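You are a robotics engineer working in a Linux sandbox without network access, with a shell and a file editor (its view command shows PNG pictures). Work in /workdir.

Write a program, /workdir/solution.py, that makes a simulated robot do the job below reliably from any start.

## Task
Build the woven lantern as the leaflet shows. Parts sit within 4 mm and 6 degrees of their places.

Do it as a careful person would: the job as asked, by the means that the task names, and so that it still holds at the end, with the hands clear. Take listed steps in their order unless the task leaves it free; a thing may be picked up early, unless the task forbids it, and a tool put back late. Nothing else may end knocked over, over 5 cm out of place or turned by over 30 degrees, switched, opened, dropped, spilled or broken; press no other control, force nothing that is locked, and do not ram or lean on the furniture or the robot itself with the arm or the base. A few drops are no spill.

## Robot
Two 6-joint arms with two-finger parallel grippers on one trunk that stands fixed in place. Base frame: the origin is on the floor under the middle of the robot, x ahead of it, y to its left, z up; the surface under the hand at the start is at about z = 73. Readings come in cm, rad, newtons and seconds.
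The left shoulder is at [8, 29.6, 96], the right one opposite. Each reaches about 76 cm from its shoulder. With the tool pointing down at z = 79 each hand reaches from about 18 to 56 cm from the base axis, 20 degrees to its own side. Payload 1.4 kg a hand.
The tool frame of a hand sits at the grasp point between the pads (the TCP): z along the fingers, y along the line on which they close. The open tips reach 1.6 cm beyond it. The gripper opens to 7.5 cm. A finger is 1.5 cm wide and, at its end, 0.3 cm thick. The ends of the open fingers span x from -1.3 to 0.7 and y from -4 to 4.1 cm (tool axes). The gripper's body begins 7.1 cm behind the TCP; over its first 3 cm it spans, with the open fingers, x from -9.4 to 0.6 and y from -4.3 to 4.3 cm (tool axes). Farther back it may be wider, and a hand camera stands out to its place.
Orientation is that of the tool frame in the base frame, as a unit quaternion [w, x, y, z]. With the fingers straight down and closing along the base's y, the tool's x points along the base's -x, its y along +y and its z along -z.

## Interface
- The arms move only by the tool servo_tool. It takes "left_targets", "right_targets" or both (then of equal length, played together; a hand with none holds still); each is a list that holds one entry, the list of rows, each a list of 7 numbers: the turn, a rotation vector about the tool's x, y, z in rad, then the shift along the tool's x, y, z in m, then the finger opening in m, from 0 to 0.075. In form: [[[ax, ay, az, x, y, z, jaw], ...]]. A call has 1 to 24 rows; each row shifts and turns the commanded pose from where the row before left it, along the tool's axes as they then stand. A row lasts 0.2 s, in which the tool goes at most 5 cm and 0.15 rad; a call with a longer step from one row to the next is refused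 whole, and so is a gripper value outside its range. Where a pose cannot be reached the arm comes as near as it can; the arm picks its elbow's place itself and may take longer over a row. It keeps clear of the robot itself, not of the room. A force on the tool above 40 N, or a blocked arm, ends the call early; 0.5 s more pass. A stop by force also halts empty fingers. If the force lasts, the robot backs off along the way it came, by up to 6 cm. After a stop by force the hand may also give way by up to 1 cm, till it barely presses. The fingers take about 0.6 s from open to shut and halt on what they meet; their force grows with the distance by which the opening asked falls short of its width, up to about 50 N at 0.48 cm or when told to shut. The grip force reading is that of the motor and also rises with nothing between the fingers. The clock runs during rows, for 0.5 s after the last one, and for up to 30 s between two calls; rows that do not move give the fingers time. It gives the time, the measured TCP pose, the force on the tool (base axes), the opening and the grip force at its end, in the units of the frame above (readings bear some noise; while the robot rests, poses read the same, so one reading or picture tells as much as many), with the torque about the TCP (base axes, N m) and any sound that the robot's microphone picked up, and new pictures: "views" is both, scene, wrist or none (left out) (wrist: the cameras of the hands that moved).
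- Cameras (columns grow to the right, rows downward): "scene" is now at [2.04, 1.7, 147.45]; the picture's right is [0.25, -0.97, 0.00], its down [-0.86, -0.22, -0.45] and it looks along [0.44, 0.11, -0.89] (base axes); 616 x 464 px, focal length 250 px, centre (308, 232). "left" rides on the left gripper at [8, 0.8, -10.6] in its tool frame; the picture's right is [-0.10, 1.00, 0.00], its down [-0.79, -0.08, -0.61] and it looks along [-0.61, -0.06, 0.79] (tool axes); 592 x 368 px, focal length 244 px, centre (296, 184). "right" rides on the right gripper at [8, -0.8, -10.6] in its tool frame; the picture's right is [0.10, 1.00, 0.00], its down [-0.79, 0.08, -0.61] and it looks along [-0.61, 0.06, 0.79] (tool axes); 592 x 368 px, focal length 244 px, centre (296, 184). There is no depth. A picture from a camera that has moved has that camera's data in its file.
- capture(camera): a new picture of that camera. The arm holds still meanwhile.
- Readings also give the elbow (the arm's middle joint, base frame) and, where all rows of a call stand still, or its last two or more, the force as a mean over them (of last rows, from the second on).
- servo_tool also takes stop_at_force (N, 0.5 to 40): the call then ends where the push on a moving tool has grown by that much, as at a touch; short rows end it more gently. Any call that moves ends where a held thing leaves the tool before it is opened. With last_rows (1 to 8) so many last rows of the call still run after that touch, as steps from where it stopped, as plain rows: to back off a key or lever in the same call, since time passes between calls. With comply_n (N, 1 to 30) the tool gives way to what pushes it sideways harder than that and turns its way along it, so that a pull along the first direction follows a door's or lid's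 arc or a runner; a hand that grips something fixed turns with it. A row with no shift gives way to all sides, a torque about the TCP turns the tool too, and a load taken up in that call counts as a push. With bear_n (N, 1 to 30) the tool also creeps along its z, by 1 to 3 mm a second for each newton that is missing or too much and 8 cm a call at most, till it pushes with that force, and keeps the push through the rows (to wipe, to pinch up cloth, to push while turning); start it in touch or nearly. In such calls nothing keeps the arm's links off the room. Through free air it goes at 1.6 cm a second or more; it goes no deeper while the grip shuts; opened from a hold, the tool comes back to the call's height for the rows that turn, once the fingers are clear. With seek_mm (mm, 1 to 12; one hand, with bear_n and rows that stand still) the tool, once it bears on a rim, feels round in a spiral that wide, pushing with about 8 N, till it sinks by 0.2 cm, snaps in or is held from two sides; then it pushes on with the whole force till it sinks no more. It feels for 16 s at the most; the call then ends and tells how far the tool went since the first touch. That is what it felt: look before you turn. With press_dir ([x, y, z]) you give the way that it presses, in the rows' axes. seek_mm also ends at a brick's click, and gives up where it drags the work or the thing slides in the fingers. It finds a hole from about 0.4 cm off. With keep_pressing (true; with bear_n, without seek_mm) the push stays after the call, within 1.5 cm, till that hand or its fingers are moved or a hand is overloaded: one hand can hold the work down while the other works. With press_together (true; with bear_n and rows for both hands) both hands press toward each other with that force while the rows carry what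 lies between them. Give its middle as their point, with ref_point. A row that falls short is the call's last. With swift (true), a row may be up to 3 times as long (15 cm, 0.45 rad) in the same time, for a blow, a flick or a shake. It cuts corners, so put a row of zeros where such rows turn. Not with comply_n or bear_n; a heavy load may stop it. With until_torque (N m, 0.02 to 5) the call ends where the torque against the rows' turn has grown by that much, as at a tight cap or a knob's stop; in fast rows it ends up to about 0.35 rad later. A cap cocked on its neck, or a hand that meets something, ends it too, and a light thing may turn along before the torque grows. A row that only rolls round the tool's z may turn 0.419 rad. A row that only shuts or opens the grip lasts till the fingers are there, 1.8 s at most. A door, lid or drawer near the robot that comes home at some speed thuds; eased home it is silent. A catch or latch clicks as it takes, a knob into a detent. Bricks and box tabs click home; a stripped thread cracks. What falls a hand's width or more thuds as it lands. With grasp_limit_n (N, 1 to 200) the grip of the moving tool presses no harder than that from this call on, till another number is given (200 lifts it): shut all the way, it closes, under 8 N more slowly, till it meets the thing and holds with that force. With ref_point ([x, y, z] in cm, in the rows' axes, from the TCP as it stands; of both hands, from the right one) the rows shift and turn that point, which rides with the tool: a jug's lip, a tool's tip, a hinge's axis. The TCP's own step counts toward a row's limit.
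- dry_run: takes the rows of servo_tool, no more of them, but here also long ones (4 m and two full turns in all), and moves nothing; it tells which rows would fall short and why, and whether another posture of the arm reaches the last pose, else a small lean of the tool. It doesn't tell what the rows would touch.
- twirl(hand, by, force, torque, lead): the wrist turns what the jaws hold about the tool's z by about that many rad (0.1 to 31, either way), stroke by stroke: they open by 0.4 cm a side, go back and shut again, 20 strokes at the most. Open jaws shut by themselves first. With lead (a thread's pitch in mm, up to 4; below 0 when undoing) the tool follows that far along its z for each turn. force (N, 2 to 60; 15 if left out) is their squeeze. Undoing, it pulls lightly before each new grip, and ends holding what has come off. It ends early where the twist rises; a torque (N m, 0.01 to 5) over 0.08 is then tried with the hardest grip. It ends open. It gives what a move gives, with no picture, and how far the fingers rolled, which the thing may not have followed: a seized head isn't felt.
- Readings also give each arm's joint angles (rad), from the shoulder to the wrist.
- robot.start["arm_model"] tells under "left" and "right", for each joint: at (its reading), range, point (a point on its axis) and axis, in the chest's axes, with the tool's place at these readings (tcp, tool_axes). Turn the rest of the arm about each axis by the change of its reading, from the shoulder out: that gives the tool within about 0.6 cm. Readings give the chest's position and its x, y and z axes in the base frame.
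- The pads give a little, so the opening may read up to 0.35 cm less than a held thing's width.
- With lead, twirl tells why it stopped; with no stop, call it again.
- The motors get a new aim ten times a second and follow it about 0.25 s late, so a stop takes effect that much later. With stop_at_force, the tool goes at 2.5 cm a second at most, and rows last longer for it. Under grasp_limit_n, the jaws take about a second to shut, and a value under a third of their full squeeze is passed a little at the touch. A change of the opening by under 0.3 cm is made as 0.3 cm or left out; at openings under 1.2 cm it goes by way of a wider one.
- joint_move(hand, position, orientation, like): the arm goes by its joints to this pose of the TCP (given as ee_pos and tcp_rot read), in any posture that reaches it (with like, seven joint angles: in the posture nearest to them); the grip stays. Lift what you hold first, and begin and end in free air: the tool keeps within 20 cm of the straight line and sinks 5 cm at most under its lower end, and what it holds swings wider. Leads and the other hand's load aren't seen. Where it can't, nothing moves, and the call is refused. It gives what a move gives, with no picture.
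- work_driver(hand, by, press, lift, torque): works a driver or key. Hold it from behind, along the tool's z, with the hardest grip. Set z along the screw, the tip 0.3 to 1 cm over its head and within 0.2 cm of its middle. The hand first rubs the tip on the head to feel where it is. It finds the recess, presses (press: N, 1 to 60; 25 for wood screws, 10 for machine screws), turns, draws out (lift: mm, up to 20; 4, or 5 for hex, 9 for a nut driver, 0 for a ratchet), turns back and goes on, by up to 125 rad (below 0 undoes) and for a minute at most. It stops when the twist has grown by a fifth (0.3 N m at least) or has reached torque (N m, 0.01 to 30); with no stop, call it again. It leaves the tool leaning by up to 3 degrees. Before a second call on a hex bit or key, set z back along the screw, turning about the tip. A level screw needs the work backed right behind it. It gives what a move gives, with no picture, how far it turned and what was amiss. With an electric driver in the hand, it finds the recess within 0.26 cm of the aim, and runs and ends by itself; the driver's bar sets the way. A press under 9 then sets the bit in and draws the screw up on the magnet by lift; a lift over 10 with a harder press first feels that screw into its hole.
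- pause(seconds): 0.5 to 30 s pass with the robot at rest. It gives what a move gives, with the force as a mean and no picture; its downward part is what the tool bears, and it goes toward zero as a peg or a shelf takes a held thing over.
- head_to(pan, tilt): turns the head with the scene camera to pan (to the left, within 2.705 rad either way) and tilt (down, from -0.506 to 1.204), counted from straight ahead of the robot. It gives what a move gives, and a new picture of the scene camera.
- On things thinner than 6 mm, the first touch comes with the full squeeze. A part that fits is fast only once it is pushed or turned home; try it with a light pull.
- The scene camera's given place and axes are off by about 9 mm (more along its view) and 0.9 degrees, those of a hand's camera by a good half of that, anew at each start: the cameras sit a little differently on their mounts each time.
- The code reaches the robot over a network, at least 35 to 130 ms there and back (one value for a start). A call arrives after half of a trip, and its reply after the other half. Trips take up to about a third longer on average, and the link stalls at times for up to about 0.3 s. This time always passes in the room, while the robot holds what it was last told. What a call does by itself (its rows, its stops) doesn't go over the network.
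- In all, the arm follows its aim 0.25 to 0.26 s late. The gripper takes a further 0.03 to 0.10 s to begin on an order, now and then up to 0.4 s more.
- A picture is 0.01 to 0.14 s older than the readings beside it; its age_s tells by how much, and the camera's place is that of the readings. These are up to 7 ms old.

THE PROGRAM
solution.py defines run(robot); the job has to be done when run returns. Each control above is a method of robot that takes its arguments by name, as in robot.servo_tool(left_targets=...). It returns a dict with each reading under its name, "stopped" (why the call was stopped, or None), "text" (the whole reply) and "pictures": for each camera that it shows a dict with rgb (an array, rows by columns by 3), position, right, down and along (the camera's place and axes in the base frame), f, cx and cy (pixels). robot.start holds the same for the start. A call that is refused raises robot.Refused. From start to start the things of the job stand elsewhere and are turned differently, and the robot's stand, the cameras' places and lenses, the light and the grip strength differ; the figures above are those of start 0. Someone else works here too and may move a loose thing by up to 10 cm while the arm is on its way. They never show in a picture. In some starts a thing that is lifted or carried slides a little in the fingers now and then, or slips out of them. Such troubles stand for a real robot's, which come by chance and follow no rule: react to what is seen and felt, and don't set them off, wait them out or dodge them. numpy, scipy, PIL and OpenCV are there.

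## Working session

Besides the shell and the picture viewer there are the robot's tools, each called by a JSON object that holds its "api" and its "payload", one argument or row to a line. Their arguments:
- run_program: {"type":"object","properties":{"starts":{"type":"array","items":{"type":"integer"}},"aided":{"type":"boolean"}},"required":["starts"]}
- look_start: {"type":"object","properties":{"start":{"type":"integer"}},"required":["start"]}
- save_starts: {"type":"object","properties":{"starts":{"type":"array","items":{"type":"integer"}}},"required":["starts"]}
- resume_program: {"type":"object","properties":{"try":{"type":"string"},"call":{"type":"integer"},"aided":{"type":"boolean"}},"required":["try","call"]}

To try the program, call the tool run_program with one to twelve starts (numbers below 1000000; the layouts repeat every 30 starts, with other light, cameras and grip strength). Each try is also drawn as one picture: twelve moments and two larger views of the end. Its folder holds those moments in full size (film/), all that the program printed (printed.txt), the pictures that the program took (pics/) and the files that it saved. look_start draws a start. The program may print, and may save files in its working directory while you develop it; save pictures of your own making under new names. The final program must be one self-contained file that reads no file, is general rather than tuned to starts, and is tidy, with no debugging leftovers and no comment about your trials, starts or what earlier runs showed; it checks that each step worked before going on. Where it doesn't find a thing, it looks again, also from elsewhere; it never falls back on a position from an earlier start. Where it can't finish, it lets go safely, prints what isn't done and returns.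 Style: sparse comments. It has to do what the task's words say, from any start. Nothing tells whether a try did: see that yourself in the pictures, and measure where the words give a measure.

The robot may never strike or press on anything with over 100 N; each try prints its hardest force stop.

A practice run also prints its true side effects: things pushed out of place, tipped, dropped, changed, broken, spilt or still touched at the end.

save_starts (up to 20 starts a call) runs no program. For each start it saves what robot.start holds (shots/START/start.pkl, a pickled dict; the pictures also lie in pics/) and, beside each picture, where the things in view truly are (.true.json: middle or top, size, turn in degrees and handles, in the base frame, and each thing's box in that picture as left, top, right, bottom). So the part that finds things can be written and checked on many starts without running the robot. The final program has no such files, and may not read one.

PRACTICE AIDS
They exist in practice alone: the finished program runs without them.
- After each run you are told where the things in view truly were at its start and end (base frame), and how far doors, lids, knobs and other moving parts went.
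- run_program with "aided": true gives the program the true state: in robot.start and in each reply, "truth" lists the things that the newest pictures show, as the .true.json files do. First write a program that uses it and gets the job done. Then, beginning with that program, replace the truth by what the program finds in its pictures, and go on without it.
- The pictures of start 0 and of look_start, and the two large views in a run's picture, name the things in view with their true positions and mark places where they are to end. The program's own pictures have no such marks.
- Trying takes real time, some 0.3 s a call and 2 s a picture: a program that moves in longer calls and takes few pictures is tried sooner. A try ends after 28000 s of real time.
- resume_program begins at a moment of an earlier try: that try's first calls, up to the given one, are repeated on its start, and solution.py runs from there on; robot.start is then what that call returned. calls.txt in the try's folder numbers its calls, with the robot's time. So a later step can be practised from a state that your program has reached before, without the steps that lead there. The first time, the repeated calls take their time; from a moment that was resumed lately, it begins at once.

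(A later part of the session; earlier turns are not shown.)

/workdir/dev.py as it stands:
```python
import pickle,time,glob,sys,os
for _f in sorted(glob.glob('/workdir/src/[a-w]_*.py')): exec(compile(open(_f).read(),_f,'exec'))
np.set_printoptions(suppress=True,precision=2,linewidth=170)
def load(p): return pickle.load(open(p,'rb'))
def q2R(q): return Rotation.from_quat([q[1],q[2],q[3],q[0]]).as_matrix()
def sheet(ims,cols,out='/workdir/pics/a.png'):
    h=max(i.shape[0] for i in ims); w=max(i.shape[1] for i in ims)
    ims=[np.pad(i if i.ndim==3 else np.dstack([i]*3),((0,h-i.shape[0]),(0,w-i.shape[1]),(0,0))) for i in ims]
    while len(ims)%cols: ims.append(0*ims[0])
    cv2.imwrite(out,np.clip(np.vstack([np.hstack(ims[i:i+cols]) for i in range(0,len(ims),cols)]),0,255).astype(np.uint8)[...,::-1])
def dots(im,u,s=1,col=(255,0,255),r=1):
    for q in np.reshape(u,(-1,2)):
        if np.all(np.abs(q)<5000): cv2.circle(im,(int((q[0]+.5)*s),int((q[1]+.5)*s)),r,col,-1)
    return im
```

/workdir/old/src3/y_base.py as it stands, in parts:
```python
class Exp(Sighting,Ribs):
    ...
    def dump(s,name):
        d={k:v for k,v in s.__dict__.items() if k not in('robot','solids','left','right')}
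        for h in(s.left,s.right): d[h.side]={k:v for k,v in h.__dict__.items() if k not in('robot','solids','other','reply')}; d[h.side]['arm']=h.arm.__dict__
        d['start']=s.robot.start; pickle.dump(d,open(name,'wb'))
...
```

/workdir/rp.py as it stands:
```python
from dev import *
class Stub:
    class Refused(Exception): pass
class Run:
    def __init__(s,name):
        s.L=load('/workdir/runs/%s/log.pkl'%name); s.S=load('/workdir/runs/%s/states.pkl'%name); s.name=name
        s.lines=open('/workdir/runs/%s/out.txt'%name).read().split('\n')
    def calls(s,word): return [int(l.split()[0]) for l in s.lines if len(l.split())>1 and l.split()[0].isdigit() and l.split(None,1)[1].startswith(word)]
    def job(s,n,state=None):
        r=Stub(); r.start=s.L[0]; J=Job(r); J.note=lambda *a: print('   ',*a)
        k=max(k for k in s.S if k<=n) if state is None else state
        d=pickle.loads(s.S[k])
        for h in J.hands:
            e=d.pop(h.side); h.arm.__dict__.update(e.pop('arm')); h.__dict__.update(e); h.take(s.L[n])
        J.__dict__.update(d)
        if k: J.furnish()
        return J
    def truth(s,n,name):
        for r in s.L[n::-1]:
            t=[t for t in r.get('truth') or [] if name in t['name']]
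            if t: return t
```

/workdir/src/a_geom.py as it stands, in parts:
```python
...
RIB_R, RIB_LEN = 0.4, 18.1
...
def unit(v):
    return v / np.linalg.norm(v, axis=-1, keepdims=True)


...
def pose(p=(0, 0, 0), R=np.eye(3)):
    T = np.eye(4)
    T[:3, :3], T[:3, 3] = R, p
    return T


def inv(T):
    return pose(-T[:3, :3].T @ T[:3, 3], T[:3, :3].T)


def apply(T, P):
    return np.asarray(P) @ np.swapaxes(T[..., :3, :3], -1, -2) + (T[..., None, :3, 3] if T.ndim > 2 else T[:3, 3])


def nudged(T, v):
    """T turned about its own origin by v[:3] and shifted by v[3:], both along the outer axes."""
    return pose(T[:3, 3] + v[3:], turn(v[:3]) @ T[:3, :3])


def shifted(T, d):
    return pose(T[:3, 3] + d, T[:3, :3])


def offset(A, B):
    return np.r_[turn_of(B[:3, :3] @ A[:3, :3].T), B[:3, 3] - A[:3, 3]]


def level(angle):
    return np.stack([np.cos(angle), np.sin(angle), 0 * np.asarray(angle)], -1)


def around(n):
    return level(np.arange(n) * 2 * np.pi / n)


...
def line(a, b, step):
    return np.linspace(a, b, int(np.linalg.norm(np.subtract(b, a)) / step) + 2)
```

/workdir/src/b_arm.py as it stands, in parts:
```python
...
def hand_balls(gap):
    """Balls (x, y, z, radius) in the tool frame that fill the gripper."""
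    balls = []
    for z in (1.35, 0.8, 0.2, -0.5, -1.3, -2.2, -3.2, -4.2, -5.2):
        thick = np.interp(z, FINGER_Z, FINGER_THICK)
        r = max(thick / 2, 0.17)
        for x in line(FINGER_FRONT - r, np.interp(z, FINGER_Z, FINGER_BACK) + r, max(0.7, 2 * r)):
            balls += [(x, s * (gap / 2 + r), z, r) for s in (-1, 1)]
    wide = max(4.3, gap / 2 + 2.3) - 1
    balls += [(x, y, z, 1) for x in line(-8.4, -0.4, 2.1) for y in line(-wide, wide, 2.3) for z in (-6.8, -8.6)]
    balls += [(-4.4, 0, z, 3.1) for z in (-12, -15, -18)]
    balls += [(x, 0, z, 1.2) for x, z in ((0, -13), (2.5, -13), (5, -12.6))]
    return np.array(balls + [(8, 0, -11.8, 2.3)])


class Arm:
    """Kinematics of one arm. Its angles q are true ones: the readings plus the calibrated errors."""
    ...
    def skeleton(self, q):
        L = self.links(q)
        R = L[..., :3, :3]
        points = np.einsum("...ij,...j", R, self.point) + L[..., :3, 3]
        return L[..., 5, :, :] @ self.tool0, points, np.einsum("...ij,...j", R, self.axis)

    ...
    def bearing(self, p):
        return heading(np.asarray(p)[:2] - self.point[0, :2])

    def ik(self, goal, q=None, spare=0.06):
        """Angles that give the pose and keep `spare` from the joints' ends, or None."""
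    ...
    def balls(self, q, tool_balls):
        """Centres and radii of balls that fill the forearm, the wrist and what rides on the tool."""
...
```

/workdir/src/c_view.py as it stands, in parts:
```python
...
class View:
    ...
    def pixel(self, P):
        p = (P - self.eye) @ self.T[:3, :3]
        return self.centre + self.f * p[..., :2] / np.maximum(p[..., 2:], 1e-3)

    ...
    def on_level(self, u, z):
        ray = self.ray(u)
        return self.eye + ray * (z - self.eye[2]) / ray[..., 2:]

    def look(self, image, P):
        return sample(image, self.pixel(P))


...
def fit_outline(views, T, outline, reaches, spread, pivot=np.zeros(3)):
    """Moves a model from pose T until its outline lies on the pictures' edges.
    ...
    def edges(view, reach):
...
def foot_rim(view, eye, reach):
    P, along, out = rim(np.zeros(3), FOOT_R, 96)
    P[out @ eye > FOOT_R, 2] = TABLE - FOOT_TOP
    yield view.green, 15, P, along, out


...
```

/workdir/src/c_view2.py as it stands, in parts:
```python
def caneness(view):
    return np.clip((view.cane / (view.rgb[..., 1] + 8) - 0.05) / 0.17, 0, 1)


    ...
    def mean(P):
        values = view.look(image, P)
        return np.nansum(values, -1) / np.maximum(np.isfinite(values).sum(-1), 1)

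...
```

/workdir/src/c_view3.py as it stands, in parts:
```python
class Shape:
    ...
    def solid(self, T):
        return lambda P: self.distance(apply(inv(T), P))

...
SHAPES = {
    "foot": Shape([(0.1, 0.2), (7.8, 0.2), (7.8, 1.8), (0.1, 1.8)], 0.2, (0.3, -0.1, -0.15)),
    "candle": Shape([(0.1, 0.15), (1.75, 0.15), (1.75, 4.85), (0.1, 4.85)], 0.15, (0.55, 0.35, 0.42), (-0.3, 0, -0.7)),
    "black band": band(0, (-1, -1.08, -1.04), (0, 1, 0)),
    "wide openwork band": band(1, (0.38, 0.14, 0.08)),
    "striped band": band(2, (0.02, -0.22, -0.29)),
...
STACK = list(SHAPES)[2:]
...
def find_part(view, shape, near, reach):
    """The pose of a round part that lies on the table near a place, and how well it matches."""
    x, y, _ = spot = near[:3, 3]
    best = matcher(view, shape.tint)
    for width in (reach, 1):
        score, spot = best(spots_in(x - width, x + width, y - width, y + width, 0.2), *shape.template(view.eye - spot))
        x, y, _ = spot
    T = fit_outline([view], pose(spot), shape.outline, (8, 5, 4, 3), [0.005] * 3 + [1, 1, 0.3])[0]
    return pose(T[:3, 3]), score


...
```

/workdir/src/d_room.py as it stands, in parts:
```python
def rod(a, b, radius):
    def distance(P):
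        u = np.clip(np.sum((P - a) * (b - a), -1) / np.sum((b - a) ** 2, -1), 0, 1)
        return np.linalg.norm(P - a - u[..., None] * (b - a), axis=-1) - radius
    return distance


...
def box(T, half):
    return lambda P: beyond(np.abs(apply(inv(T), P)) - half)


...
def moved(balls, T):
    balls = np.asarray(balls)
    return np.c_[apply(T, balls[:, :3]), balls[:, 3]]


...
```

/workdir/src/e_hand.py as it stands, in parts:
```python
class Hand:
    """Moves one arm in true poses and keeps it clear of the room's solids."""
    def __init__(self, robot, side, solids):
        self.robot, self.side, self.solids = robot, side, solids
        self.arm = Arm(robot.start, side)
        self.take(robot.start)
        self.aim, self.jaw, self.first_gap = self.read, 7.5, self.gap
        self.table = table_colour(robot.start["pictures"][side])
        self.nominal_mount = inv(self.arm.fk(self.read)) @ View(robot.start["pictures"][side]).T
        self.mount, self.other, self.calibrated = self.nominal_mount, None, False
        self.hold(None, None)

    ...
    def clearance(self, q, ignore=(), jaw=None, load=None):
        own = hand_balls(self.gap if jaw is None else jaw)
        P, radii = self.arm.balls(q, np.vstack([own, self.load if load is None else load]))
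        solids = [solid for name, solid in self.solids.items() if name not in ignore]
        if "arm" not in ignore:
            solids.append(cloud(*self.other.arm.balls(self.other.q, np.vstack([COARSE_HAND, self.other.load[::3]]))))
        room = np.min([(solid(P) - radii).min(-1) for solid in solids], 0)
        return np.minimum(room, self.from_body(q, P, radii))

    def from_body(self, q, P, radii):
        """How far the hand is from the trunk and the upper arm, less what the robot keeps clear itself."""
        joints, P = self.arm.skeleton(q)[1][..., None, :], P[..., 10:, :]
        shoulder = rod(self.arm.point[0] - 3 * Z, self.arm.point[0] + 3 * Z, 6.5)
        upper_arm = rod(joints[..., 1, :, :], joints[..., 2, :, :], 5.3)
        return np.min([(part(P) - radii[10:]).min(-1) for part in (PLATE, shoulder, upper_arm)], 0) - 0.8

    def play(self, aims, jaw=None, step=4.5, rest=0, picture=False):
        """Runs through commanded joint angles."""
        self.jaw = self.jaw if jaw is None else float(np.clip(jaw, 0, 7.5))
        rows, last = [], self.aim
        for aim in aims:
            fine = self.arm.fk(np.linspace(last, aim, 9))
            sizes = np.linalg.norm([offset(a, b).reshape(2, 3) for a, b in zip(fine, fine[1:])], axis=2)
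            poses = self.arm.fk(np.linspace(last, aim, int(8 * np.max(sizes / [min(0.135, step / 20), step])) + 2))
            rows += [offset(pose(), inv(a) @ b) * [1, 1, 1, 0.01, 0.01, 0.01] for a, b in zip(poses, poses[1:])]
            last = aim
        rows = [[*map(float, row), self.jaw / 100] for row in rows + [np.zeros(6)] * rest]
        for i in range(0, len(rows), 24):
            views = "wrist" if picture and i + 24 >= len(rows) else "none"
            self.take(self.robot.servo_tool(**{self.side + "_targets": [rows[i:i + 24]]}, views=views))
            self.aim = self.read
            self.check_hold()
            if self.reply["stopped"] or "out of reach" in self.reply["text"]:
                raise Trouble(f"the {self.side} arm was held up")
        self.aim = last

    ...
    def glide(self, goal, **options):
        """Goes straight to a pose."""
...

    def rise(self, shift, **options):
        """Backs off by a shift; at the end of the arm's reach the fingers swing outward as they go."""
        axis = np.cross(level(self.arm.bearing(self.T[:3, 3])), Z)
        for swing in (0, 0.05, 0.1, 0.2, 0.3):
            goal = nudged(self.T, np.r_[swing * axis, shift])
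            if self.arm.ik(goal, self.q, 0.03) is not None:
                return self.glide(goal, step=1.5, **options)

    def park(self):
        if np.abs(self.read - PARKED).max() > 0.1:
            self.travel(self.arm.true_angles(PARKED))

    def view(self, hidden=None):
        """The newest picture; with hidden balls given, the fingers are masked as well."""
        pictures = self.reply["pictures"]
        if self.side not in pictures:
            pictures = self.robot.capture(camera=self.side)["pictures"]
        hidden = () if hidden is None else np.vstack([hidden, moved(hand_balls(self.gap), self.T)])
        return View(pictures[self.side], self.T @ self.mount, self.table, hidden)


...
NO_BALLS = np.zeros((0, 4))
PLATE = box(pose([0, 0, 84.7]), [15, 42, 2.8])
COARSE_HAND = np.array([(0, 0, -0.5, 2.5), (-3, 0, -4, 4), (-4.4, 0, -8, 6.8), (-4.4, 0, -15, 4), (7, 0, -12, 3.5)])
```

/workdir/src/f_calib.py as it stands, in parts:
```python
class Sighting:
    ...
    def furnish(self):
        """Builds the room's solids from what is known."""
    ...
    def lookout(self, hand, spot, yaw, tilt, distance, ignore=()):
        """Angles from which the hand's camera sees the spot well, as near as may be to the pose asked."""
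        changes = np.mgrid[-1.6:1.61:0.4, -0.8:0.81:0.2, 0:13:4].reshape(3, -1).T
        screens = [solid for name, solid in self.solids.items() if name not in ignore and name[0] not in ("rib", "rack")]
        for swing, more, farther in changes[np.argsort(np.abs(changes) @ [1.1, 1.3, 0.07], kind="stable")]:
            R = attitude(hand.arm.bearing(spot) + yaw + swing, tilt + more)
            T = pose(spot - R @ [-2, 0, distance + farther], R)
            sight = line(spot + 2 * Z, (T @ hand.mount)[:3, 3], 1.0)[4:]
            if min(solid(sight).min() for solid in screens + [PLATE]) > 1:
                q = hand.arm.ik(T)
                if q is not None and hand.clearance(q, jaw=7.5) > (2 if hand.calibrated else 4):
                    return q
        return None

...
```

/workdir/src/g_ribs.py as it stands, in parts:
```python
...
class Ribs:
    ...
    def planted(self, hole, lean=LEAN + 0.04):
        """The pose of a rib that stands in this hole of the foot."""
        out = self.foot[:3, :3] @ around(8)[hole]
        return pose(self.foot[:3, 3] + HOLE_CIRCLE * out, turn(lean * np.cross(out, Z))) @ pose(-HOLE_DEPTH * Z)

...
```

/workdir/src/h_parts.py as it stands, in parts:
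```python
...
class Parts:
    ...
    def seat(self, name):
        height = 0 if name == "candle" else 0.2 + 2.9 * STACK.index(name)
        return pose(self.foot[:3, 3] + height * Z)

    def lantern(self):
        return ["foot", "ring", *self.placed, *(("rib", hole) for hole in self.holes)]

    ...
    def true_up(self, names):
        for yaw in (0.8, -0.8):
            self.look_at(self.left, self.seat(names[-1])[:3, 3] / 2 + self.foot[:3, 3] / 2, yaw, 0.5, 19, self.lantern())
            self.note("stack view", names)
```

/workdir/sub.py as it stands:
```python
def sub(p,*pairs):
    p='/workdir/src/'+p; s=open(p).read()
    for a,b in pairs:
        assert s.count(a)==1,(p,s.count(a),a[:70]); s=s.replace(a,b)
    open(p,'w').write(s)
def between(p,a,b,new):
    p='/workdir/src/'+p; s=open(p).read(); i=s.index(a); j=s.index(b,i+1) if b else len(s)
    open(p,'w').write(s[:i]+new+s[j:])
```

```bash
cd /workdir && cat > t14.py <<'E'
from dev import *
import re
st,out=load('runs/021_start8/probe.pkl')
r=type('R',(),{})(); r.start=st; h=Hand(r,'left',{}); rows=[]
for A,d,jaw,t in out:
    m=re.match(r"left hand would fall short: row 3 \(row 3: the arm would meet the robot's body; short by ([\d.]+) cm and ([\d.]+)",t)
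    if not m or float(m[2])>0.02: continue
    T=shifted(A,unit(d)*(np.linalg.norm(d)-float(m[1]))); q=h.arm.ik(T,h.arm.ik(A),0.0)
    if q is None: continue
    hb=hand_balls(jaw); P,rad=h.arm.balls(q,hb); joints=h.arm.skeleton(q)[1]
    parts=PLATE,rod(h.arm.point[0]-3*Z,h.arm.point[0]+3*Z,6.5),rod(joints[1],joints[2],5.3)
    D=np.array([p(P)-rad for p in parts]); D[1:,:10]=99; i,j=np.unravel_index(D.argmin(),D.shape)
    rows.append((i,j,D.min(),jaw,T,q,hb[j-10] if j>=10 else np.array([j,0,0,0.]),P[j]))
pickle.dump(rows,open('guard.pkl','wb'))
print(len(rows))
for r in sorted(rows,key=lambda r:(r[0],r[6][2],r[2])): print(r[0],'%.1f'%r[2],r[3],np.round(r[6],1),np.round(r[7]),end=' | ' if 0 else '\n')
E
python3 t14.py | awk 'NR==1 || NR%2==0' | sed 's/  */ /g' | paste - - 
```

```text
198	0 -1.1 0.5 [ 8. 0. -11.8 2.3] [12. 14. 89.]
0 -0.9 7.5 [ 8. 0. -11.8 2.3] [13. 41. 89.]	0 -0.7 6.2 [ 8. 0. -11.8 2.3] [11. 44. 87.]
0 -0.3 0.5 [ 8. 0. -11.8 2.3] [17. 43. 87.]	0 -0.2 3.0 [ 8. 0. -11.8 2.3] [16. 29. 90.]
0 0.3 0.5 [ 8. 0. -11.8 2.3] [18. 36. 87.]	0 0.4 3.0 [ 8. 0. -11.8 2.3] [16. 35. 90.]
0 0.8 0.5 [ 8. 0. -11.8 2.3] [18. 6. 86.]	0 0.9 6.2 [ 8. 0. -11.8 2.3] [18. 25. 88.]
0 1.2 3.0 [ 8. 0. -11.8 2.3] [18. 31. 89.]	0 1.4 0.5 [ 8. 0. -11.8 2.3] [17. 29. 90.]
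0 1.5 0.5 [ 8. 0. -11.8 2.3] [19. 9. 86.]	0 1.5 7.5 [ 8. 0. -11.8 2.3] [19. 38. 85.]
0 1.9 0.5 [ 8. 0. -11.8 2.3] [19. 21. 85.]	0 2.0 3.0 [ 8. 0. -11.8 2.3] [19. 42. 85.]
0 3.1 0.5 [ 8. 0. -11.8 2.3] [20. 41. 89.]	0 1.0 6.2 [-0.4 -4.4 -8.6 1. ] [17. 42. 86.]
0 2.5 6.2 [-0.4 4.4 -8.6 1. ] [19. 36. 88.]	0 3.2 3.0 [-0.4 -3.3 -8.6 1. ] [19. 42. 87.]
0 3.6 3.0 [-8.4 -3.3 -8.6 1. ] [19. 5. 81.]	0 1.6 0.5 [-0.4 3.3 -6.8 1. ] [12. 44. 89.]
0 1.7 6.2 [-8.4 -4.4 -6.8 1. ] [17. -5. 89.]	0 1.9 7.5 [-8.4 -5. -6.8 1. ] [18. 9. 87.]
0 2.2 3.0 [-8.4 3.3 -6.8 1. ] [18. 40. 89.]	0 2.5 6.2 [-0.4 4.4 -6.8 1. ] [18. 43. 87.]
0 2.6 6.2 [-8.4 -4.4 -6.8 1. ] [19. 17. 86.]	0 2.7 6.2 [-8.4 -4.4 -6.8 1. ] [19. 8. 85.]
0 3.0 0.5 [-0.4 3.3 -6.8 1. ] [19. 32. 89.]	0 3.2 0.5 [-0.4 -3.3 -6.8 1. ] [18. 11. 90.]
0 3.3 0.5 [-0.4 -3.3 -6.8 1. ] [18. 27. 90.]	0 3.4 0.5 [-6.4 3.3 -6.8 1. ] [19. 44. 88.]
0 3.5 3.0 [-0.4 -3.3 -6.8 1. ] [18. 45. 89.]	0 3.7 3.0 [-6.4 3.3 -6.8 1. ] [20. 43. 87.]
0 3.7 3.0 [-0.4 -3.3 -6.8 1. ] [20. 6. 85.]	0 3.8 0.5 [-0.4 -3.3 -6.8 1. ] [18. 32. 91.]
0 3.8 0.5 [-0.4 3.3 -6.8 1. ] [18. 30. 91.]	0 4.2 0.5 [-4.4 3.3 -6.8 1. ] [19. 42. 91.]
0 1.3 7.5 [-0.4 -4.8 -5.2 1.1] [17. 6. 88.]	0 1.6 6.2 [-0.4 4.2 -5.2 1.1] [18. 43. 88.]
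0 2.3 3.0 [-0.4 -2.6 -5.2 1.1] [18. 34. 88.]	0 2.8 6.2 [-0.4 4.2 -5.2 1.1] [18. 44. 85.]
0 1.8 6.2 [-0.3 -4. -4.2 0.9] [18. 11. 88.]	0 2.7 3.0 [-0.3 -2.4 -4.2 0.9] [19. 42. 82.]
0 3.3 3.0 [-0.3 -2.4 -4.2 0.9] [19. 10. 90.]	0 1.0 6.2 [-0.1 3.8 -3.2 0.7] [17. 8. 88.]
0 1.7 7.5 [-0.1 4.5 -3.2 0.7] [17. 22. 82.]	0 3.0 3.0 [-4.5 -2.2 -3.2 0.7] [18. 23. 89.]
0 4.5 0.5 [-4.5 -1. -3.2 0.7] [20. 19. 90.]	0 1.7 6.2 [ 0.2 -3.6 -2.2 0.5] [17. 27. 88.]
0 2.1 6.2 [ 0.2 -3.6 -2.2 0.5] [18. 12. 81.]	0 1.4 6.2 [ 0.3 3.4 -1.3 0.3] [16. 17. 88.]
0 2.0 7.5 [0.5 3.9 0.2 0.2] [14. 44. 81.]	0 3.7 3.0 [ 0.5 -1.7 0.2 0.2] [18. 43. 81.]
0 -1.5 7.5 [-0.7 -3.9 1.4 0.2] [12. 23. 86.]	0 -0.6 7.5 [-0.7 3.9 1.4 0.2] [ 8. 41. 87.]
0 0.2 3.0 [-0.7 1.7 1.4 0.2] [12. 23. 88.]	0 1.2 0.5 [-0.7 -0.4 1.4 0.2] [16. 31. 89.]
0 1.5 6.2 [ 0.5 -3.3 1.4 0.2] [17. 39. 83.]	0 1.6 3.0 [0.5 1.7 1.4 0.2] [17. 20. 84.]
0 3.0 3.0 [0.5 1.7 1.4 0.2] [18. 24. 81.]	0 3.1 3.0 [0.5 1.7 1.4 0.2] [18. 26. 82.]
0 6.0 6.2 [-0.7 -3.3 1.4 0.2] [10. 11. 94.]	1 -2.5 3.0 [ 8. 0. -11.8 2.3] [12. 32. 91.]
1 -1.8 3.0 [ 8. 0. -11.8 2.3] [12. 33. 93.]	1 -1.2 6.2 [ 8. 0. -11.8 2.3] [14. 29. 93.]
1 -1.1 3.0 [ 8. 0. -11.8 2.3] [14. 29. 91.]	1 -0.7 7.5 [ 8. 0. -11.8 2.3] [12. 36. 92.]
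1 -0.1 0.5 [ 8. 0. -11.8 2.3] [13. 35. 93.]	1 1.6 3.0 [ 8. 0. -11.8 2.3] [12. 39. 92.]
1 -0.7 6.2 [0.5 3.3 1.4 0.2] [11. 33. 89.]	2 -2.3 6.2 [ 8. 0. -11.8 2.3] [ 7. 29. 109.]
2 -2.1 3.0 [ 8. 0. -11.8 2.3] [ 12. 27. 104.]	2 -1.8 3.0 [ 8. 0. -11.8 2.3] [ 11. 32. 103.]
2 -1.7 3.0 [ 8. 0. -11.8 2.3] [ 7. 34. 103.]	2 -1.4 0.5 [ 8. 0. -11.8 2.3] [ 1. 29. 103.]
2 -1.0 0.5 [ 8. 0. -11.8 2.3] [ 14. 27. 100.]	2 -0.9 7.5 [ 8. 0. -11.8 2.3] [ 9. 23. 100.]
2 -0.7 7.5 [ 8. 0. -11.8 2.3] [ 11. 25. 101.]	2 -0.5 6.2 [ 8. 0. -11.8 2.3] [14. 28. 94.]
2 -0.4 6.2 [ 8. 0. -11.8 2.3] [14. 30. 98.]	2 0.0 6.2 [ 8. 0. -11.8 2.3] [15. 29. 99.]
2 0.1 3.0 [ 8. 0. -11.8 2.3] [14. 25. 93.]	2 0.2 0.5 [ 8. 0. -11.8 2.3] [12. 23. 94.]
2 1.0 3.0 [ 8. 0. -11.8 2.3] [17. 29. 99.]	2 1.9 0.5 [ 8. 0. -11.8 2.3] [14. 21. 99.]
2 3.6 0.5 [ 8. 0. -11.8 2.3] [20. 30. 97.]	2 -0.7 6.2 [-0.4 -4.4 -8.6 1. ] [12. 26. 97.]
2 0.7 3.0 [-0.4 -3.3 -8.6 1. ] [12. 37. 97.]	2 1.9 3.0 [-0.4 3.3 -8.6 1. ] [16. 31. 94.]
2 0.5 7.5 [-0.4 5. -6.8 1. ] [ 6. 39. 97.]	2 1.2 0.5 [-0.4 -3.3 -6.8 1. ] [ 8. 38. 100.]
2 1.8 3.0 [-2.4 3.3 -6.8 1. ] [16. 29. 98.]	2 2.3 0.5 [-0.4 3.3 -6.8 1. ] [ 13. 34. 103.]
2 0.1 7.5 [-0.4 4.8 -5.2 1.1] [14. 32. 95.]	2 1.8 3.0 [-0.4 2.6 -5.2 1.1] [14. 35. 99.]
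2 -0.6 7.5 [-0.3 4.7 -4.2 0.9] [13. 29. 99.]	2 -0.2 7.5 [-2.3 4.5 -3.2 0.7] [13. 30. 98.]
2 0.3 6.2 [ 0.2 -3.6 -2.2 0.5] [14. 29. 97.]	2 0.4 6.2 [ 0.4 3.4 -0.5 0.3] [14. 30. 96.]
```

```bash
cd /workdir && cat > t15.py <<'E'
from dev import *
st,_=load('runs/021_start8/probe.pkl'); rows=load('guard.pkl')
r=type('R',(),{})(); r.start=st; h=Hand(r,'left',{}); print(h.arm.point[:3])
Q=np.array([r[5] for r in rows]); T,J,Ax=h.arm.skeleton(Q); J=J[:,None]
def dist(x,balls=None,full=False):
    B=x[8:].reshape(-1,4); P=apply(T,B[:,:3])
    plate=box(pose([0,0,x[1]]),[x[0],x[2],x[3]]); s=h.arm.point[0]
    D=np.array([plate(P),rod(s+[0,0,x[4]],s+[0,0,x[5]],x[6])(P),rod(J[...,1,:],J[...,2,:],x[7])(P)])-B[:,3]
    return D if full else D.min((0,2))
best=None; rng=np.random.default_rng(0)
for trial in range(8):
    B=np.array([[0,0,0,4.5],[-1,0,-6,6],[-6,0,-7,6],[8,0,-11.8,2.5],[-4,0,-14,5]])+rng.normal(size=(5,4))*(trial>0)*[1,0,1,.5]
    x0=np.r_[15,84.7,42,2.8,-6,3,5,4.3,B.ravel()]
    sp=np.r_[.3,2,2,2,3,3,2,2,np.tile([3,.5,3,2],5)]
    f=least_squares(lambda x:np.r_[dist(x)/0.3,(x-x0)/sp],x0,loss='soft_l1')
    if best is None or f.cost<best.cost: best=f
x=best.x; print(x[:8]); print(x[8:].reshape(-1,4)); d=dist(x); print(np.percentile(d,[0,2,10,25,50,75,90,98,100]))
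D=dist(x,full=True)
for i in np.argsort(-np.abs(d))[:14]: print(round(d[i],1),np.unravel_index(D[:,i].argmin(),D[:,i].shape),T[i,:3,3],T[i,:3,2],Q[i])
E
python3 t15.py | sed 's/np.int64//g'
```

```text
[[  6.01  30.01  91.9 ]
 [  7.81  29.13  95.99]
 [ 10.75  27.7  122.19]]
[15.1  82.61 42.2   2.77 -6.    3.    3.57  3.35]
[[ -0.1    3.61   0.62   2.41]
 [ -3.53  -0.16  -5.89   8.26]
 [ -6.89  -0.22  -7.33   7.65]
 [  7.96   0.78 -12.73   3.31]
 [ -3.84   0.   -15.34   4.3 ]]
[-2.47 -1.42 -0.69 -0.24  0.01  0.23  0.4   1.3   5.24]
5.2 ((0), (1)) [12.    8.85 95.17] [ 0.34  0.29 -0.9 ] [ 1.66  0.19  1.9   1.4   1.89 -0.72]
-2.5 ((0), (1)) [16.6  42.4  79.19] [-0.12 -0.1  -0.99] [-0.82  0.24  2.45  0.61  1.59 -0.11]
-2.3 ((2), (1)) [ 8.84 37.61 95.44] [ 0.28  0.31 -0.91] [-1.41 -1.02  2.44  1.35  1.34 -0.54]
-2.3 ((0), (1)) [16.2  44.52 77.32] [-0.05 -0.02 -1.  ] [-0.83  0.24  2.53  0.43  1.59 -0.43]
1.7 ((0), (1)) [19.34 17.51 86.37] [-0.08  0.06 -1.  ] [0.72 0.04 2.29 0.91 1.56 0.11]
-1.5 ((0), (1)) [17.4  11.87 77.08] [-0.18  0.03 -0.98] [0.8  0.42 2.31 0.56 1.46 0.64]
-1.4 ((0), (1)) [22.7  10.   83.32] [-0. -0. -1.] [ 1.02  0.2   2.23  0.72  1.57 -1.08]
1.4 ((0), (1)) [19.8  44.61 80.86] [-0.41  0.24 -0.88] [-0.34  0.4   2.32  0.75  1.95 -0.82]
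1.4 ((0), (1)) [11.92 47.34 86.74] [ 0.29  0.05 -0.95] [-1.28 -0.32  2.53  0.79  1.3  -1.08]
1.3 ((0), (1)) [20.3  28.2  85.97] [ 0.07 -0.1  -0.99] [ 0.23 -0.38  2.6   0.82  1.49 -0.73]
-1.3 ((2), (1)) [13.09 19.55 88.06] [ 0.03 -0.57 -0.82] [ 0.59 -0.98  2.78  0.95  1.09 -0.83]
-1.2 ((0), (1)) [15.15 46.71 82.12] [-0.08  0.27 -0.96] [-1.05 -0.18  2.65  0.48  1.78  0.8 ]
-1.1 ((0), (1)) [21.4   6.67 81.02] [-0.37 -0.51 -0.78] [ 0.74  0.22  2.37  0.47  0.9  -1.43]
1.1 ((2), (1)) [ 9.81 42.13 90.24] [-0.02  0.02 -1.  ] [-1.51 -0.47  2.48  1.11  1.59  0.86]
```

```bash
cd /workdir && cat > t15.py <<'E'
from dev import *
st,_=load('runs/021_start8/probe.pkl'); rows=load('guard.pkl')
r=type('R',(),{})(); r.start=st; h=Hand(r,'left',{})
Q=np.array([r[5] for r in rows]); T,J,Ax=h.arm.skeleton(Q); J=J[:,None]
hb=hand_balls(7.5)[:-1]
def dist(x,full=False):
    B=np.vstack([hb,x[10:].reshape(-1,4)]); P=apply(T,B[:,:3])
    plate=box(pose([0,0,x[1]]),[x[0],x[2],x[3]]); s=h.arm.point[0]
    D=np.array([plate(P)-x[8],rod(s+[0,0,x[4]],s+[0,0,x[5]],x[6])(P),rod(J[...,1,:],J[...,2,:],x[7])(P)])-B[:,3]
    return (D,B,P) if full else D.min((0,2))
x0=np.r_[15,84.7,42,2.8,-6,3,5,4.3,1.5,0,8,.8,-11.8,1.5]
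sp=np.r_[1,2,2,2,3,3,2,2,2,1,2,1,2,2]
x=least_squares(lambda x:np.r_[dist(x)/0.3,(x-x0)/sp],x0,loss='soft_l1').x
print(x); d=dist(x); print(np.percentile(d,[0,2,10,25,50,75,90,98,100]))
D,B,P=dist(x,full=True)
for i in np.argsort(-np.abs(d))[:24]:
    a,b=np.unravel_index(D[:,i].argmin(),D[:,i].shape); print(round(d[i],1),a,np.round(B[b],1),np.round(P[i,b]),T[i,:3,3],T[i,:3,2])
E
python3 t15.py | sed 's/np.int64//g; s/  */ /g'
```

```text
[ 15.17 82.96 42.14 2.44 -6. 3. 5.03 5.04 1.59 0. 7.85 0.79 -12.55 1.7 ]
[-1.17 -1.02 -0.35 -0.18 0.01 0.17 0.31 0.69 6.51]
6.5 0 [-0.7 -3.9 1.4 0.2] [ 9. 12. 94.] [12. 8.85 95.17] [ 0.34 0.29 -0.9 ]
1.3 0 [-0.7 3.9 1.4 0.2] [ 8. 39. 88.] [10.65 42.06 89.91] [ 0.41 -0.41 -0.82]
-1.2 2 [ 7.8 0.8 -12.6 1.7] [ 12. 28. 105.] [14.76 28.77 90.13] [-0.3 -0.16 -0.94]
-1.2 2 [ 2.5 0. -13. 1.2] [13. 29. 97.] [13.09 19.55 88.06] [ 0.03 -0.57 -0.82]
1.1 0 [ 7.8 0.8 -12.6 1.7] [11. 38. 90.] [15.5 49.82 82.36] [ 0.14 0.44 -0.88]
-1.1 2 [ 7.8 0.8 -12.6 1.7] [ 6. 29. 107.] [11.6 21.63 95.86] [ 0.08 -0.1 -0.99]
-1.0 2 [ 7.8 0.8 -12.6 1.7] [ 4. 31. 107.] [ 9.75 39.52 95.39] [ 0.07 0.14 -0.99]
-1.0 2 [ 7.8 0.8 -12.6 1.7] [ 7. 30. 110.] [13.6 29.76 96.24] [-0.11 -0.01 -0.99]
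-1.0 0 [-0.7 -3.9 1.4 0.2] [12. 23. 86.] [14.79 20.57 87.56] [ 0.03 0.03 -1. ]
-0.9 0 [-0.4 -5. -8.6 1. ] [17. 41. 86.] [21.6 44.84 77.87] [ 0.38 -0.15 -0.91]
0.7 2 [-0.4 5. -6.8 1. ] [ 6. 39. 97.] [ 9.81 42.13 90.24] [-0.02 0.02 -1. ]
0.7 0 [-0.7 3.9 1.4 0.2] [11. 25. 88.] [11.41 20.95 89.34] [-0.34 -0.01 -0.94]
-0.7 2 [ 7.8 0.8 -12.6 1.7] [ 12. 27. 103.] [16.5 29.57 88.76] [-0.17 -0.12 -0.98]
-0.7 2 [-0.4 -5. -8.6 1. ] [11. 35. 97.] [17.42 38.2 89.51] [ 0.57 -0.22 -0.79]
-0.6 2 [-0.4 -5. -8.6 1. ] [11. 26. 97.] [17.19 25.26 89.33] [ 0.17 -0.34 -0.92]
-0.6 0 [-0.7 3.9 1.4 0.2] [11. 22. 87.] [13.5 18.86 88.1 ] [-0.25 -0.24 -0.94]
-0.5 0 [-4.5 -4.5 -3.2 0.7] [17. 8. 87.] [22.7 10. 83.32] [-0. -0. -1.]
-0.5 0 [-8.4 -5. -8.6 1. ] [17. 11. 82.] [28.1 18.18 80.58] [ 0.35 0.52 -0.78]
0.4 0 [-7.2 -4.8 -5.2 1.1] [18. 18. 85.] [25.5 20.23 78.75] [-0.13 -0.19 -0.97]
-0.4 0 [ 0.5 -3.9 1.4 0.2] [13. 43. 85.] [11.92 47.34 86.74] [ 0.29 0.05 -0.95]
-0.4 2 [ 7.8 0.8 -12.6 1.7] [ 13. 28. 104.] [16.81 24.62 90.04] [-0.18 0.1 -0.98]
0.4 2 [-0.4 -4.8 -5.2 1.1] [12. 34. 99.] [15.65 38.6 93.73] [ 0.45 -0.12 -0.88]
0.4 2 [-0.4 -4.8 -5.2 1.1] [14. 27. 96.] [17.53 30.88 90.91] [-0.03 0.04 -1. ]
-0.4 2 [ 7.8 0.8 -12.6 1.7] [ 13. 28. 104.] [14.6 25.09 89.83] [-0.24 0.26 -0.93]
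```

```bash
cd /workdir
cat > e1.py <<'E'
from sub import *
sub('b_arm.py',("return np.array(balls + [(8, 0, -11.8, 2.3)])","return np.array(balls + [(7.9, y, -12.3, 1.9) for y in (-0.6, 0.6)])"))
sub('e_hand.py',
("self.arm = Arm(robot.start, side)","self.arm, self.as_read = Arm(robot.start, side), Arm(robot.start, side)"),
("""        own = hand_balls(self.gap if jaw is None else jaw)
        P, radii = self.arm.balls(q, np.vstack([own, self.load if load is None else load]))
""","""        riders = np.vstack([hand_balls(self.gap if jaw is None else jaw), self.load if load is None else load])
        P, radii = self.arm.balls(q, riders)
"""),
("return np.minimum(room, self.from_body(q, P, radii))","return np.minimum(room, self.from_body(q, riders))"))
between('e_hand.py',"    def from_body(","    def play(",'''    def from_body(self, q, riders):
        """How far the hand is from the trunk and the upper arm, less what the robot itself keeps clear."""
        T, joints, _ = self.as_read.skeleton(q - self.arm.zero)
        P, joints = apply(T, riders[:, :3]), joints[..., None, :]
        shoulder = rod(self.arm.point[0] - 6 * Z, self.arm.point[0] + 3 * Z, 3.8)
        upper_arm = rod(joints[..., 1, :, :], joints[..., 2, :, :], 3.8)
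        return np.min([(part(P) - riders[:, 3]).min(-1) for part in (PLATE, MAST, shoulder, upper_arm)], 0) - 1.7

''')
between('e_hand.py',"    def rise(","    def park(",'''    def rise(self, shift, **options):
        """Backs off by a shift; the hand swings outward at the end of its reach, and gives way to the trunk."""
        axis, own = np.cross(level(self.arm.bearing(self.T[:3, 3])), Z), hand_balls(self.gap)
        for ahead, swing in itertools.product((0, 1, 2.5, 5), (0, 0.05, 0.1, 0.2, 0.3)):
            goal = nudged(self.T, np.r_[swing * axis, shift + ahead * X])
            q = self.arm.ik(goal, self.q, 0.03)
            if q is not None and self.from_body(q, own) > 0.1:
                return self.glide(goal, step=1.5, **options)

''')
sub('e_hand.py',("PLATE = box(pose([0, 0, 84.7]), [15, 42, 2.8])","PLATE, MAST = box(pose([0, 0, 83]), [15.2, 42.2, 2.5]), rod(85 * Z, 150 * Z, 4.5)"))
E
python3 e1.py; cat > t15.py <<'E'
from rp import *
R=Run('020_start8')
for n in (10,11,12):
    h=R.job(n).left; h.as_read=Arm(R.L[0],'left'); print(h.from_body(h.q,hand_balls(h.gap)))
rows=load('guard.pkl'); h=Hand(type('R',(),{'start':load('runs/021_start8/probe.pkl')[0]}),'left',{})
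print(np.percentile(h.from_body(np.array([r[5] for r in rows]),hand_balls(7.5)),[0,5,25,50,75,95,99,100]))
v=R.job(10).left.view(); 
for z in (85.4,87.5): print(v.on_level(np.array([[334,0],[243,168.]]),z))
R=Run('020_start4'); J=R.job(438); v=J.left.view(); print(J.left.arm.shift)
for z in (85.4,87.5): print(v.on_level(np.array([[66,153],[44,5.]]),z))
E
python3 t15.py
```

```text
4.671623819670171
0.11962548398804151
-0.013050074781364662
[-6.2  -1.56 -0.5  -0.29 -0.09  0.19  0.3   1.06]
[[16.27 21.15 85.4 ]
 [16.32  6.22 85.4 ]]
[[16.15 20.88 87.5 ]
 [16.19  7.48 87.5 ]]
[-0.3   0.78  0.2 ]
[[24.39 14.26 85.4 ]
 [29.11 26.73 85.4 ]]
[[26.72 18.31 87.5 ]
 [30.52 28.36 87.5 ]]
```

```bash
cd /workdir && cat > e2.py <<'E'
from sub import *
sub('e_hand.py',
("np.vstack([hidden, moved(hand_balls(self.gap), self.T)])","np.vstack([hidden, PLATE_EDGE, moved(hand_balls(self.gap), self.T)])"),
("the fingers are masked as well","the robot is masked as well"),
("COARSE_HAND =","PLATE_EDGE = np.array([(x, y, 85, 1.5) for x in (15, 13, 11) for y in range(-42, 43)])\nCOARSE_HAND ="))
sub('f_calib.py',
("            if min(solid(sight).min() for solid in screens + [PLATE]) > 1:","            if min(solid(sight).min() for solid in screens) > 1 and PLATE(sight).min() > 3:"))
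sub('c_view3.py',
("""    T = fit_outline([view], pose(spot), shape.outline, (8, 5, 4, 3), [0.005] * 3 + [1, 1, 0.3])[0]
    return pose(T[:3, 3]), score
""","""    T = fit_outline([view], pose(spot), shape.outline, (8, 5, 3), [1e-3] * 3 + [1, 1, 0.01])[0]
    T = fit_outline([view], T, shape.outline, (3, 2), [0.005] * 3 + [0.3, 0.3, 0.1])[0]
    return pose(T[:3, 3]), score
"""))
E
python3 e2.py; cat > t15.py <<'E'
from rp import *
for run in ('020_start8','020_start4'):
    R=Run(run)
    for n in R.calls('locate')+R.calls('pick'):
        l=[l for l in R.lines if l.startswith('%d locate'%n) or l.startswith('%d pick'%n)][0]; side=l.split()[2]; name=l.split(side+' ')[1].split(' [')[0]
        J=R.job(n); h=getattr(J,side)
        if not h.calibrated: J=R.job(n,min(k for k in R.S if k>n)); h=getattr(J,side)
        t=[t for t in R.truth(n,name.split()[0]) if name.split()[-1] in t['name']][0]; f=R.truth(n,'foot')[0]
        c=np.r_[np.array(t['centre'][:2])-f['centre'][:2]+J.foot[:2,3],73]
        T,s=find_part(h.view(NO_BALLS),SHAPES[name],pose(c+[.5,.5,0]),4); print(n,side,name,T[:3,3]-c,round(s,2))
E
python3 t15.py
```

```text
10 left candle [-0.26 -0.29 -0.  ] 0.99
16 right candle [-0.36 -0.16 -0.11] 0.53
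27 left candle [-0.27  0.01  0.26] 0.99
423 left black band [-0.02  0.37 -0.2 ] 0.82
439 left wide openwork band [-0.2   0.14 -0.13] 0.93
453 right striped band [-1.02 -0.25 -0.04] 0.7
467 left striped band [-0.5  -0.01  0.21] 0.82
481 left narrow openwork band [-0.17 -0.22 -0.36] 0.92
499 left red band [-0.28  0.18 -0.09] 0.76
512 left crown [-0.32  0.06  0.15] 1.0
17 right candle [-0.15 -0.31  0.05] 0.64
28 left candle [-0.22 -0.02  0.25] 0.97
424 left black band [-0.12  0.34 -0.16] 0.77
440 left wide openwork band [-0.23  0.18 -0.27] 0.88
454 right striped band [-1.05 -0.02 -0.1 ] 0.7
468 left striped band [-0.59  0.    0.16] 0.66
482 left narrow openwork band [ 0.07 -0.28 -0.34] 0.83
500 left red band [-0.11  0.28  0.07] 0.65
513 left crown [-0.31 -0.02  0.2 ] 0.99
```

```bash
cd /workdir && cat > src/c_view4.py <<'E'
def in_the_open(P, eye, solids, beyond):
    """Which lines of sight to these points, and on for some way beyond them, pass all the solids."""
    rays = P + line(-22, beyond, 0.4)[:, None, None] * unit(P - eye)
    return np.min([solid(rays).min(0) for solid in solids], 0) > 0.05


def anchor(views, foot, screens):
    """The foot's place by its rim, and the fit's quality; each view is then turned to show it just there."""
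    rims = {}
    for view in views:
        image, least, P, along, out = next(foot_rim(view, apply(inv(foot), view.eye), 0))
        seen = in_the_open(apply(foot, P + 0.3 * out), view.eye, screens, 0)
        rims[view] = [(image, least, P[seen], along[seen], out[seen])]
    outline = lambda view, *_: rims[view]
    foot, qualities = fit_outline(views, foot, outline, (8, 6, 4), [1e-4] * 3 + [1, 1, 1e-3])[0], []
    for view in views:
        T, _, quality = fit_outline([view], foot, outline, (5, 3, 2), [0.01] * 3 + [0.01] * 3, apply(inv(foot), view.eye))
        view.T = foot @ inv(T) @ view.T
        qualities.append(quality)
    return foot, min(qualities)


def find_stacked_part(views, shape, seat, others):
    """How far a part lies off its seat in the lantern, and the fit's quality."""
    sides = {}
    for view in views:
        P, along, off = shape.edges(view.eye - seat[:3, 3], 128, 0.4)
        seen = in_the_open(seat[:3, 3] + P + 0.4 * off, view.eye, others, 22)
        sides[view] = [(view.rgb @ shape.mix, 10, P[seen], along[seen], off[seen])]
    T, _, quality = fit_outline(views, seat, lambda view, *_: sides[view], (8, 6, 4, 3), [1e-4] * 3 + [0.5, 0.5, 0.01])
    return offset(seat, T)[3:], quality


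def find_rib_tops(views, tips, options):
    """For ribs that stand close together: which of each one's possible tops fits the pictures, and how well."""
    images, picks, fits = [caneness(view) - 0.5 for view in views], [len(tops) // 2 for tops in options], [0] * len(tips)
    along, across = np.linspace(0.3, 0.98, 30)[:, None, None], np.linspace(-0.34, 0.34, 5)[:, None, None, None]
    for k in list(range(len(tips))) * 3:
        body, unshared, whole = tips[k] + along * (options[k] - tips[k]), 0, 0
        for view, image in zip(views, images):
            P, rest = body + across * unit(np.cross(options[k] - tips[k], body - view.eye)), image.copy()
            for j in set(range(len(tips))) - {k}:
                ends = np.array([tips[j], options[j][picks[j]]])
                side = RIB_R * unit(np.cross(ends[1] - ends[0], ends - view.eye))
                cv2.fillConvexPoly(rest, np.int32(16 * view.pixel(np.r_[ends + side, (ends - side)[::-1]])), 0, shift=4)
            unshared += np.nan_to_num(view.look(rest, P)).mean((0, 1))
            whole += np.nan_to_num(view.look(image, P)).mean((0, 1))
        picks[k] = np.argmax(unshared + 0.3 * whole)
        fits[k] = whole[picks[k]] / len(views) + 0.5
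    return picks, fits


E
cat > t16.py <<'E'
from rp import *
R=Run(sys.argv[1]); ns=R.calls('stack view'); ims=[]
for a,b in zip(ns[::2],ns[1::2]):
    J=R.job(a); names=eval([l for l in R.lines if l.startswith('%d stack'%a)][0].split('view')[1])
    J.placed=['candle']+STACK[:STACK.index(names[-1])+1]; J.furnish()
    views=[R.job(n).left.view(NO_BALLS) for n in (a,b)]; t0=time.time()
    foot,q=anchor(views,J.foot,[J.solids[n] for n in J.placed]); print(a,offset(J.foot,foot)[3:],round(q,2)); J.foot=foot; J.furnish()
    f=R.truth(a,'foot')[0]; fc=np.array(f['centre'])
    for name in J.placed[1:]:
        d,q=find_stacked_part(views,SHAPES[name],J.seat(name),[J.solids[n] for n in J.lantern() if n!=name])
        t=[t for t in R.truth(a,name.split()[0]) if name.split()[-1] in t['name']][0]
        print('   ',name[:6],d[:2],np.array(t['centre'][:2])-fc[:2],round(q,2))
    if len(names)==1 and names[0]==STACK[0]:
        sw=np.mgrid[0.02:0.061:0.01,-0.08:0.081:0.004].reshape(2,-1).T
        tips=[J.planted(h)[:3,3] for h in range(8)]; outs=around(8)@J.foot[:3,:3].T
        opts=[apply(J.planted(h),RIB_LEN*Z)+16.6*((0.04-sw[:,:1])*(outs[h]*np.cos(.21)+np.sin(.21)*Z)+sw[:,1:]*np.cross(Z,outs[h])) for h in range(8)]
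        p,fit=find_rib_tops(views,tips,opts)
        for h in range(8):
            c=min((np.array(t['centre'])-fc for t in R.truth(a,'rib')),key=lambda c:np.linalg.norm(c[:2]-4.6*outs[h][:2]))
            print('rib',h,sw[p[h]]*7.55*[-1,1],np.array([c@outs[h]-4.84,c@np.cross(Z,outs[h])]),round(fit[h],2))
    print('%.1fs'%(time.time()-t0))
E
python3 t16.py 020_start4
```

```text
437 [-0.17 -0.19  0.  ] 0.38
    black  [-0.25  0.09] [-0.1  0.2] 0.64
rib 0 [-0.3 -0.3] [-0.3  -0.36] 0.81
rib 1 [-0.38  0.45] [-0.27  0.55] 0.81
rib 2 [-0.38  0.45] [-0.27  0.54] 0.65
rib 3 [-0.3   0.03] [-0.23 -0.01] 0.84
rib 4 [-0.3  0. ] [-0.25  0.24] 0.83
rib 5 [-0.3  0.3] [-0.33  0.34] 0.83
rib 6 [-0.3  -0.27] [-0.31 -0.26] 0.92
rib 7 [-0.45 -0.39] [-0.35 -0.3 ] 0.76
0.4s
450 [-0.18 -0.11  0.  ] 0.54
    black  [-0.12  0.14] [-0.1  0.2] 0.49
    wide o [ 0.1  -0.31] [ 0.2 -0.3] 0.82
0.3s
479 [-0.11 -0.19  0.  ] 0.54
    black  [-0.23  0.05] [-0.1  0.2] 0.63
    wide o [ 0.09 -0.32] [ 0.1 -0.3] 0.53
    stripe [ 0.31 -0.4 ] [ 0.4 -0.4] 0.67
0.5s
497 [-0.22 -0.07  0.  ] 0.64
    black  [-0.41 -0.12] [-0.1  0.2] 0.72
    wide o [ 0.12 -0.34] [ 0.1 -0.3] 0.83
    stripe [ 0.36 -0.39] [ 0.4 -0.4] 0.56
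    narrow [ 0.27 -0.13] [ 0.3 -0.1] 0.52
0.7s
510 [-0.13  0.06  0.  ] 0.6
    black  [-0.47 -0.06] [-0.1  0.2] 0.56
    wide o [ 0.1  -0.35] [ 0.1 -0.3] 0.81
    stripe [ 0.32 -0.44] [ 0.4 -0.4] 0.82
    narrow [ 0.24 -0.17] [ 0.3 -0.1] 0.53
    red ba [ 0.19 -0.29] [ 0.2 -0.2] 0.86
0.9s
523 [-0.09  0.02  0.  ] 0.71
    black  [-0.42 -0.02] [-0.1  0.2] 0.56
    wide o [ 0.12 -0.33] [ 0.1 -0.3] 0.84
    stripe [ 0.31 -0.39] [ 0.4 -0.3] 0.82
    narrow [ 0.25 -0.16] [ 0.3 -0.1] 0.8
    red ba [ 0.21 -0.25] [ 0.3 -0.2] 0.44
    crown [ 0.17 -0.1 ] [ 0.2 -0.1] 0.87
1.4s
525 [-0.18  0.07  0.  ] 0.65
    black  [-0.54 -0.08] [-0.1  0.2] 0.57
    wide o [ 0.13 -0.33] [ 0.1 -0.3] 0.84
    stripe [ 0.32 -0.39] [ 0.4 -0.3] 0.85
    narrow [ 0.27 -0.15] [ 0.3 -0.1] 0.77
    red ba [ 0.22 -0.25] [ 0.3 -0.2] 0.73
    crown [ 0.22 -0.07] [ 0.2 -0.1] 0.74
1.4s
```

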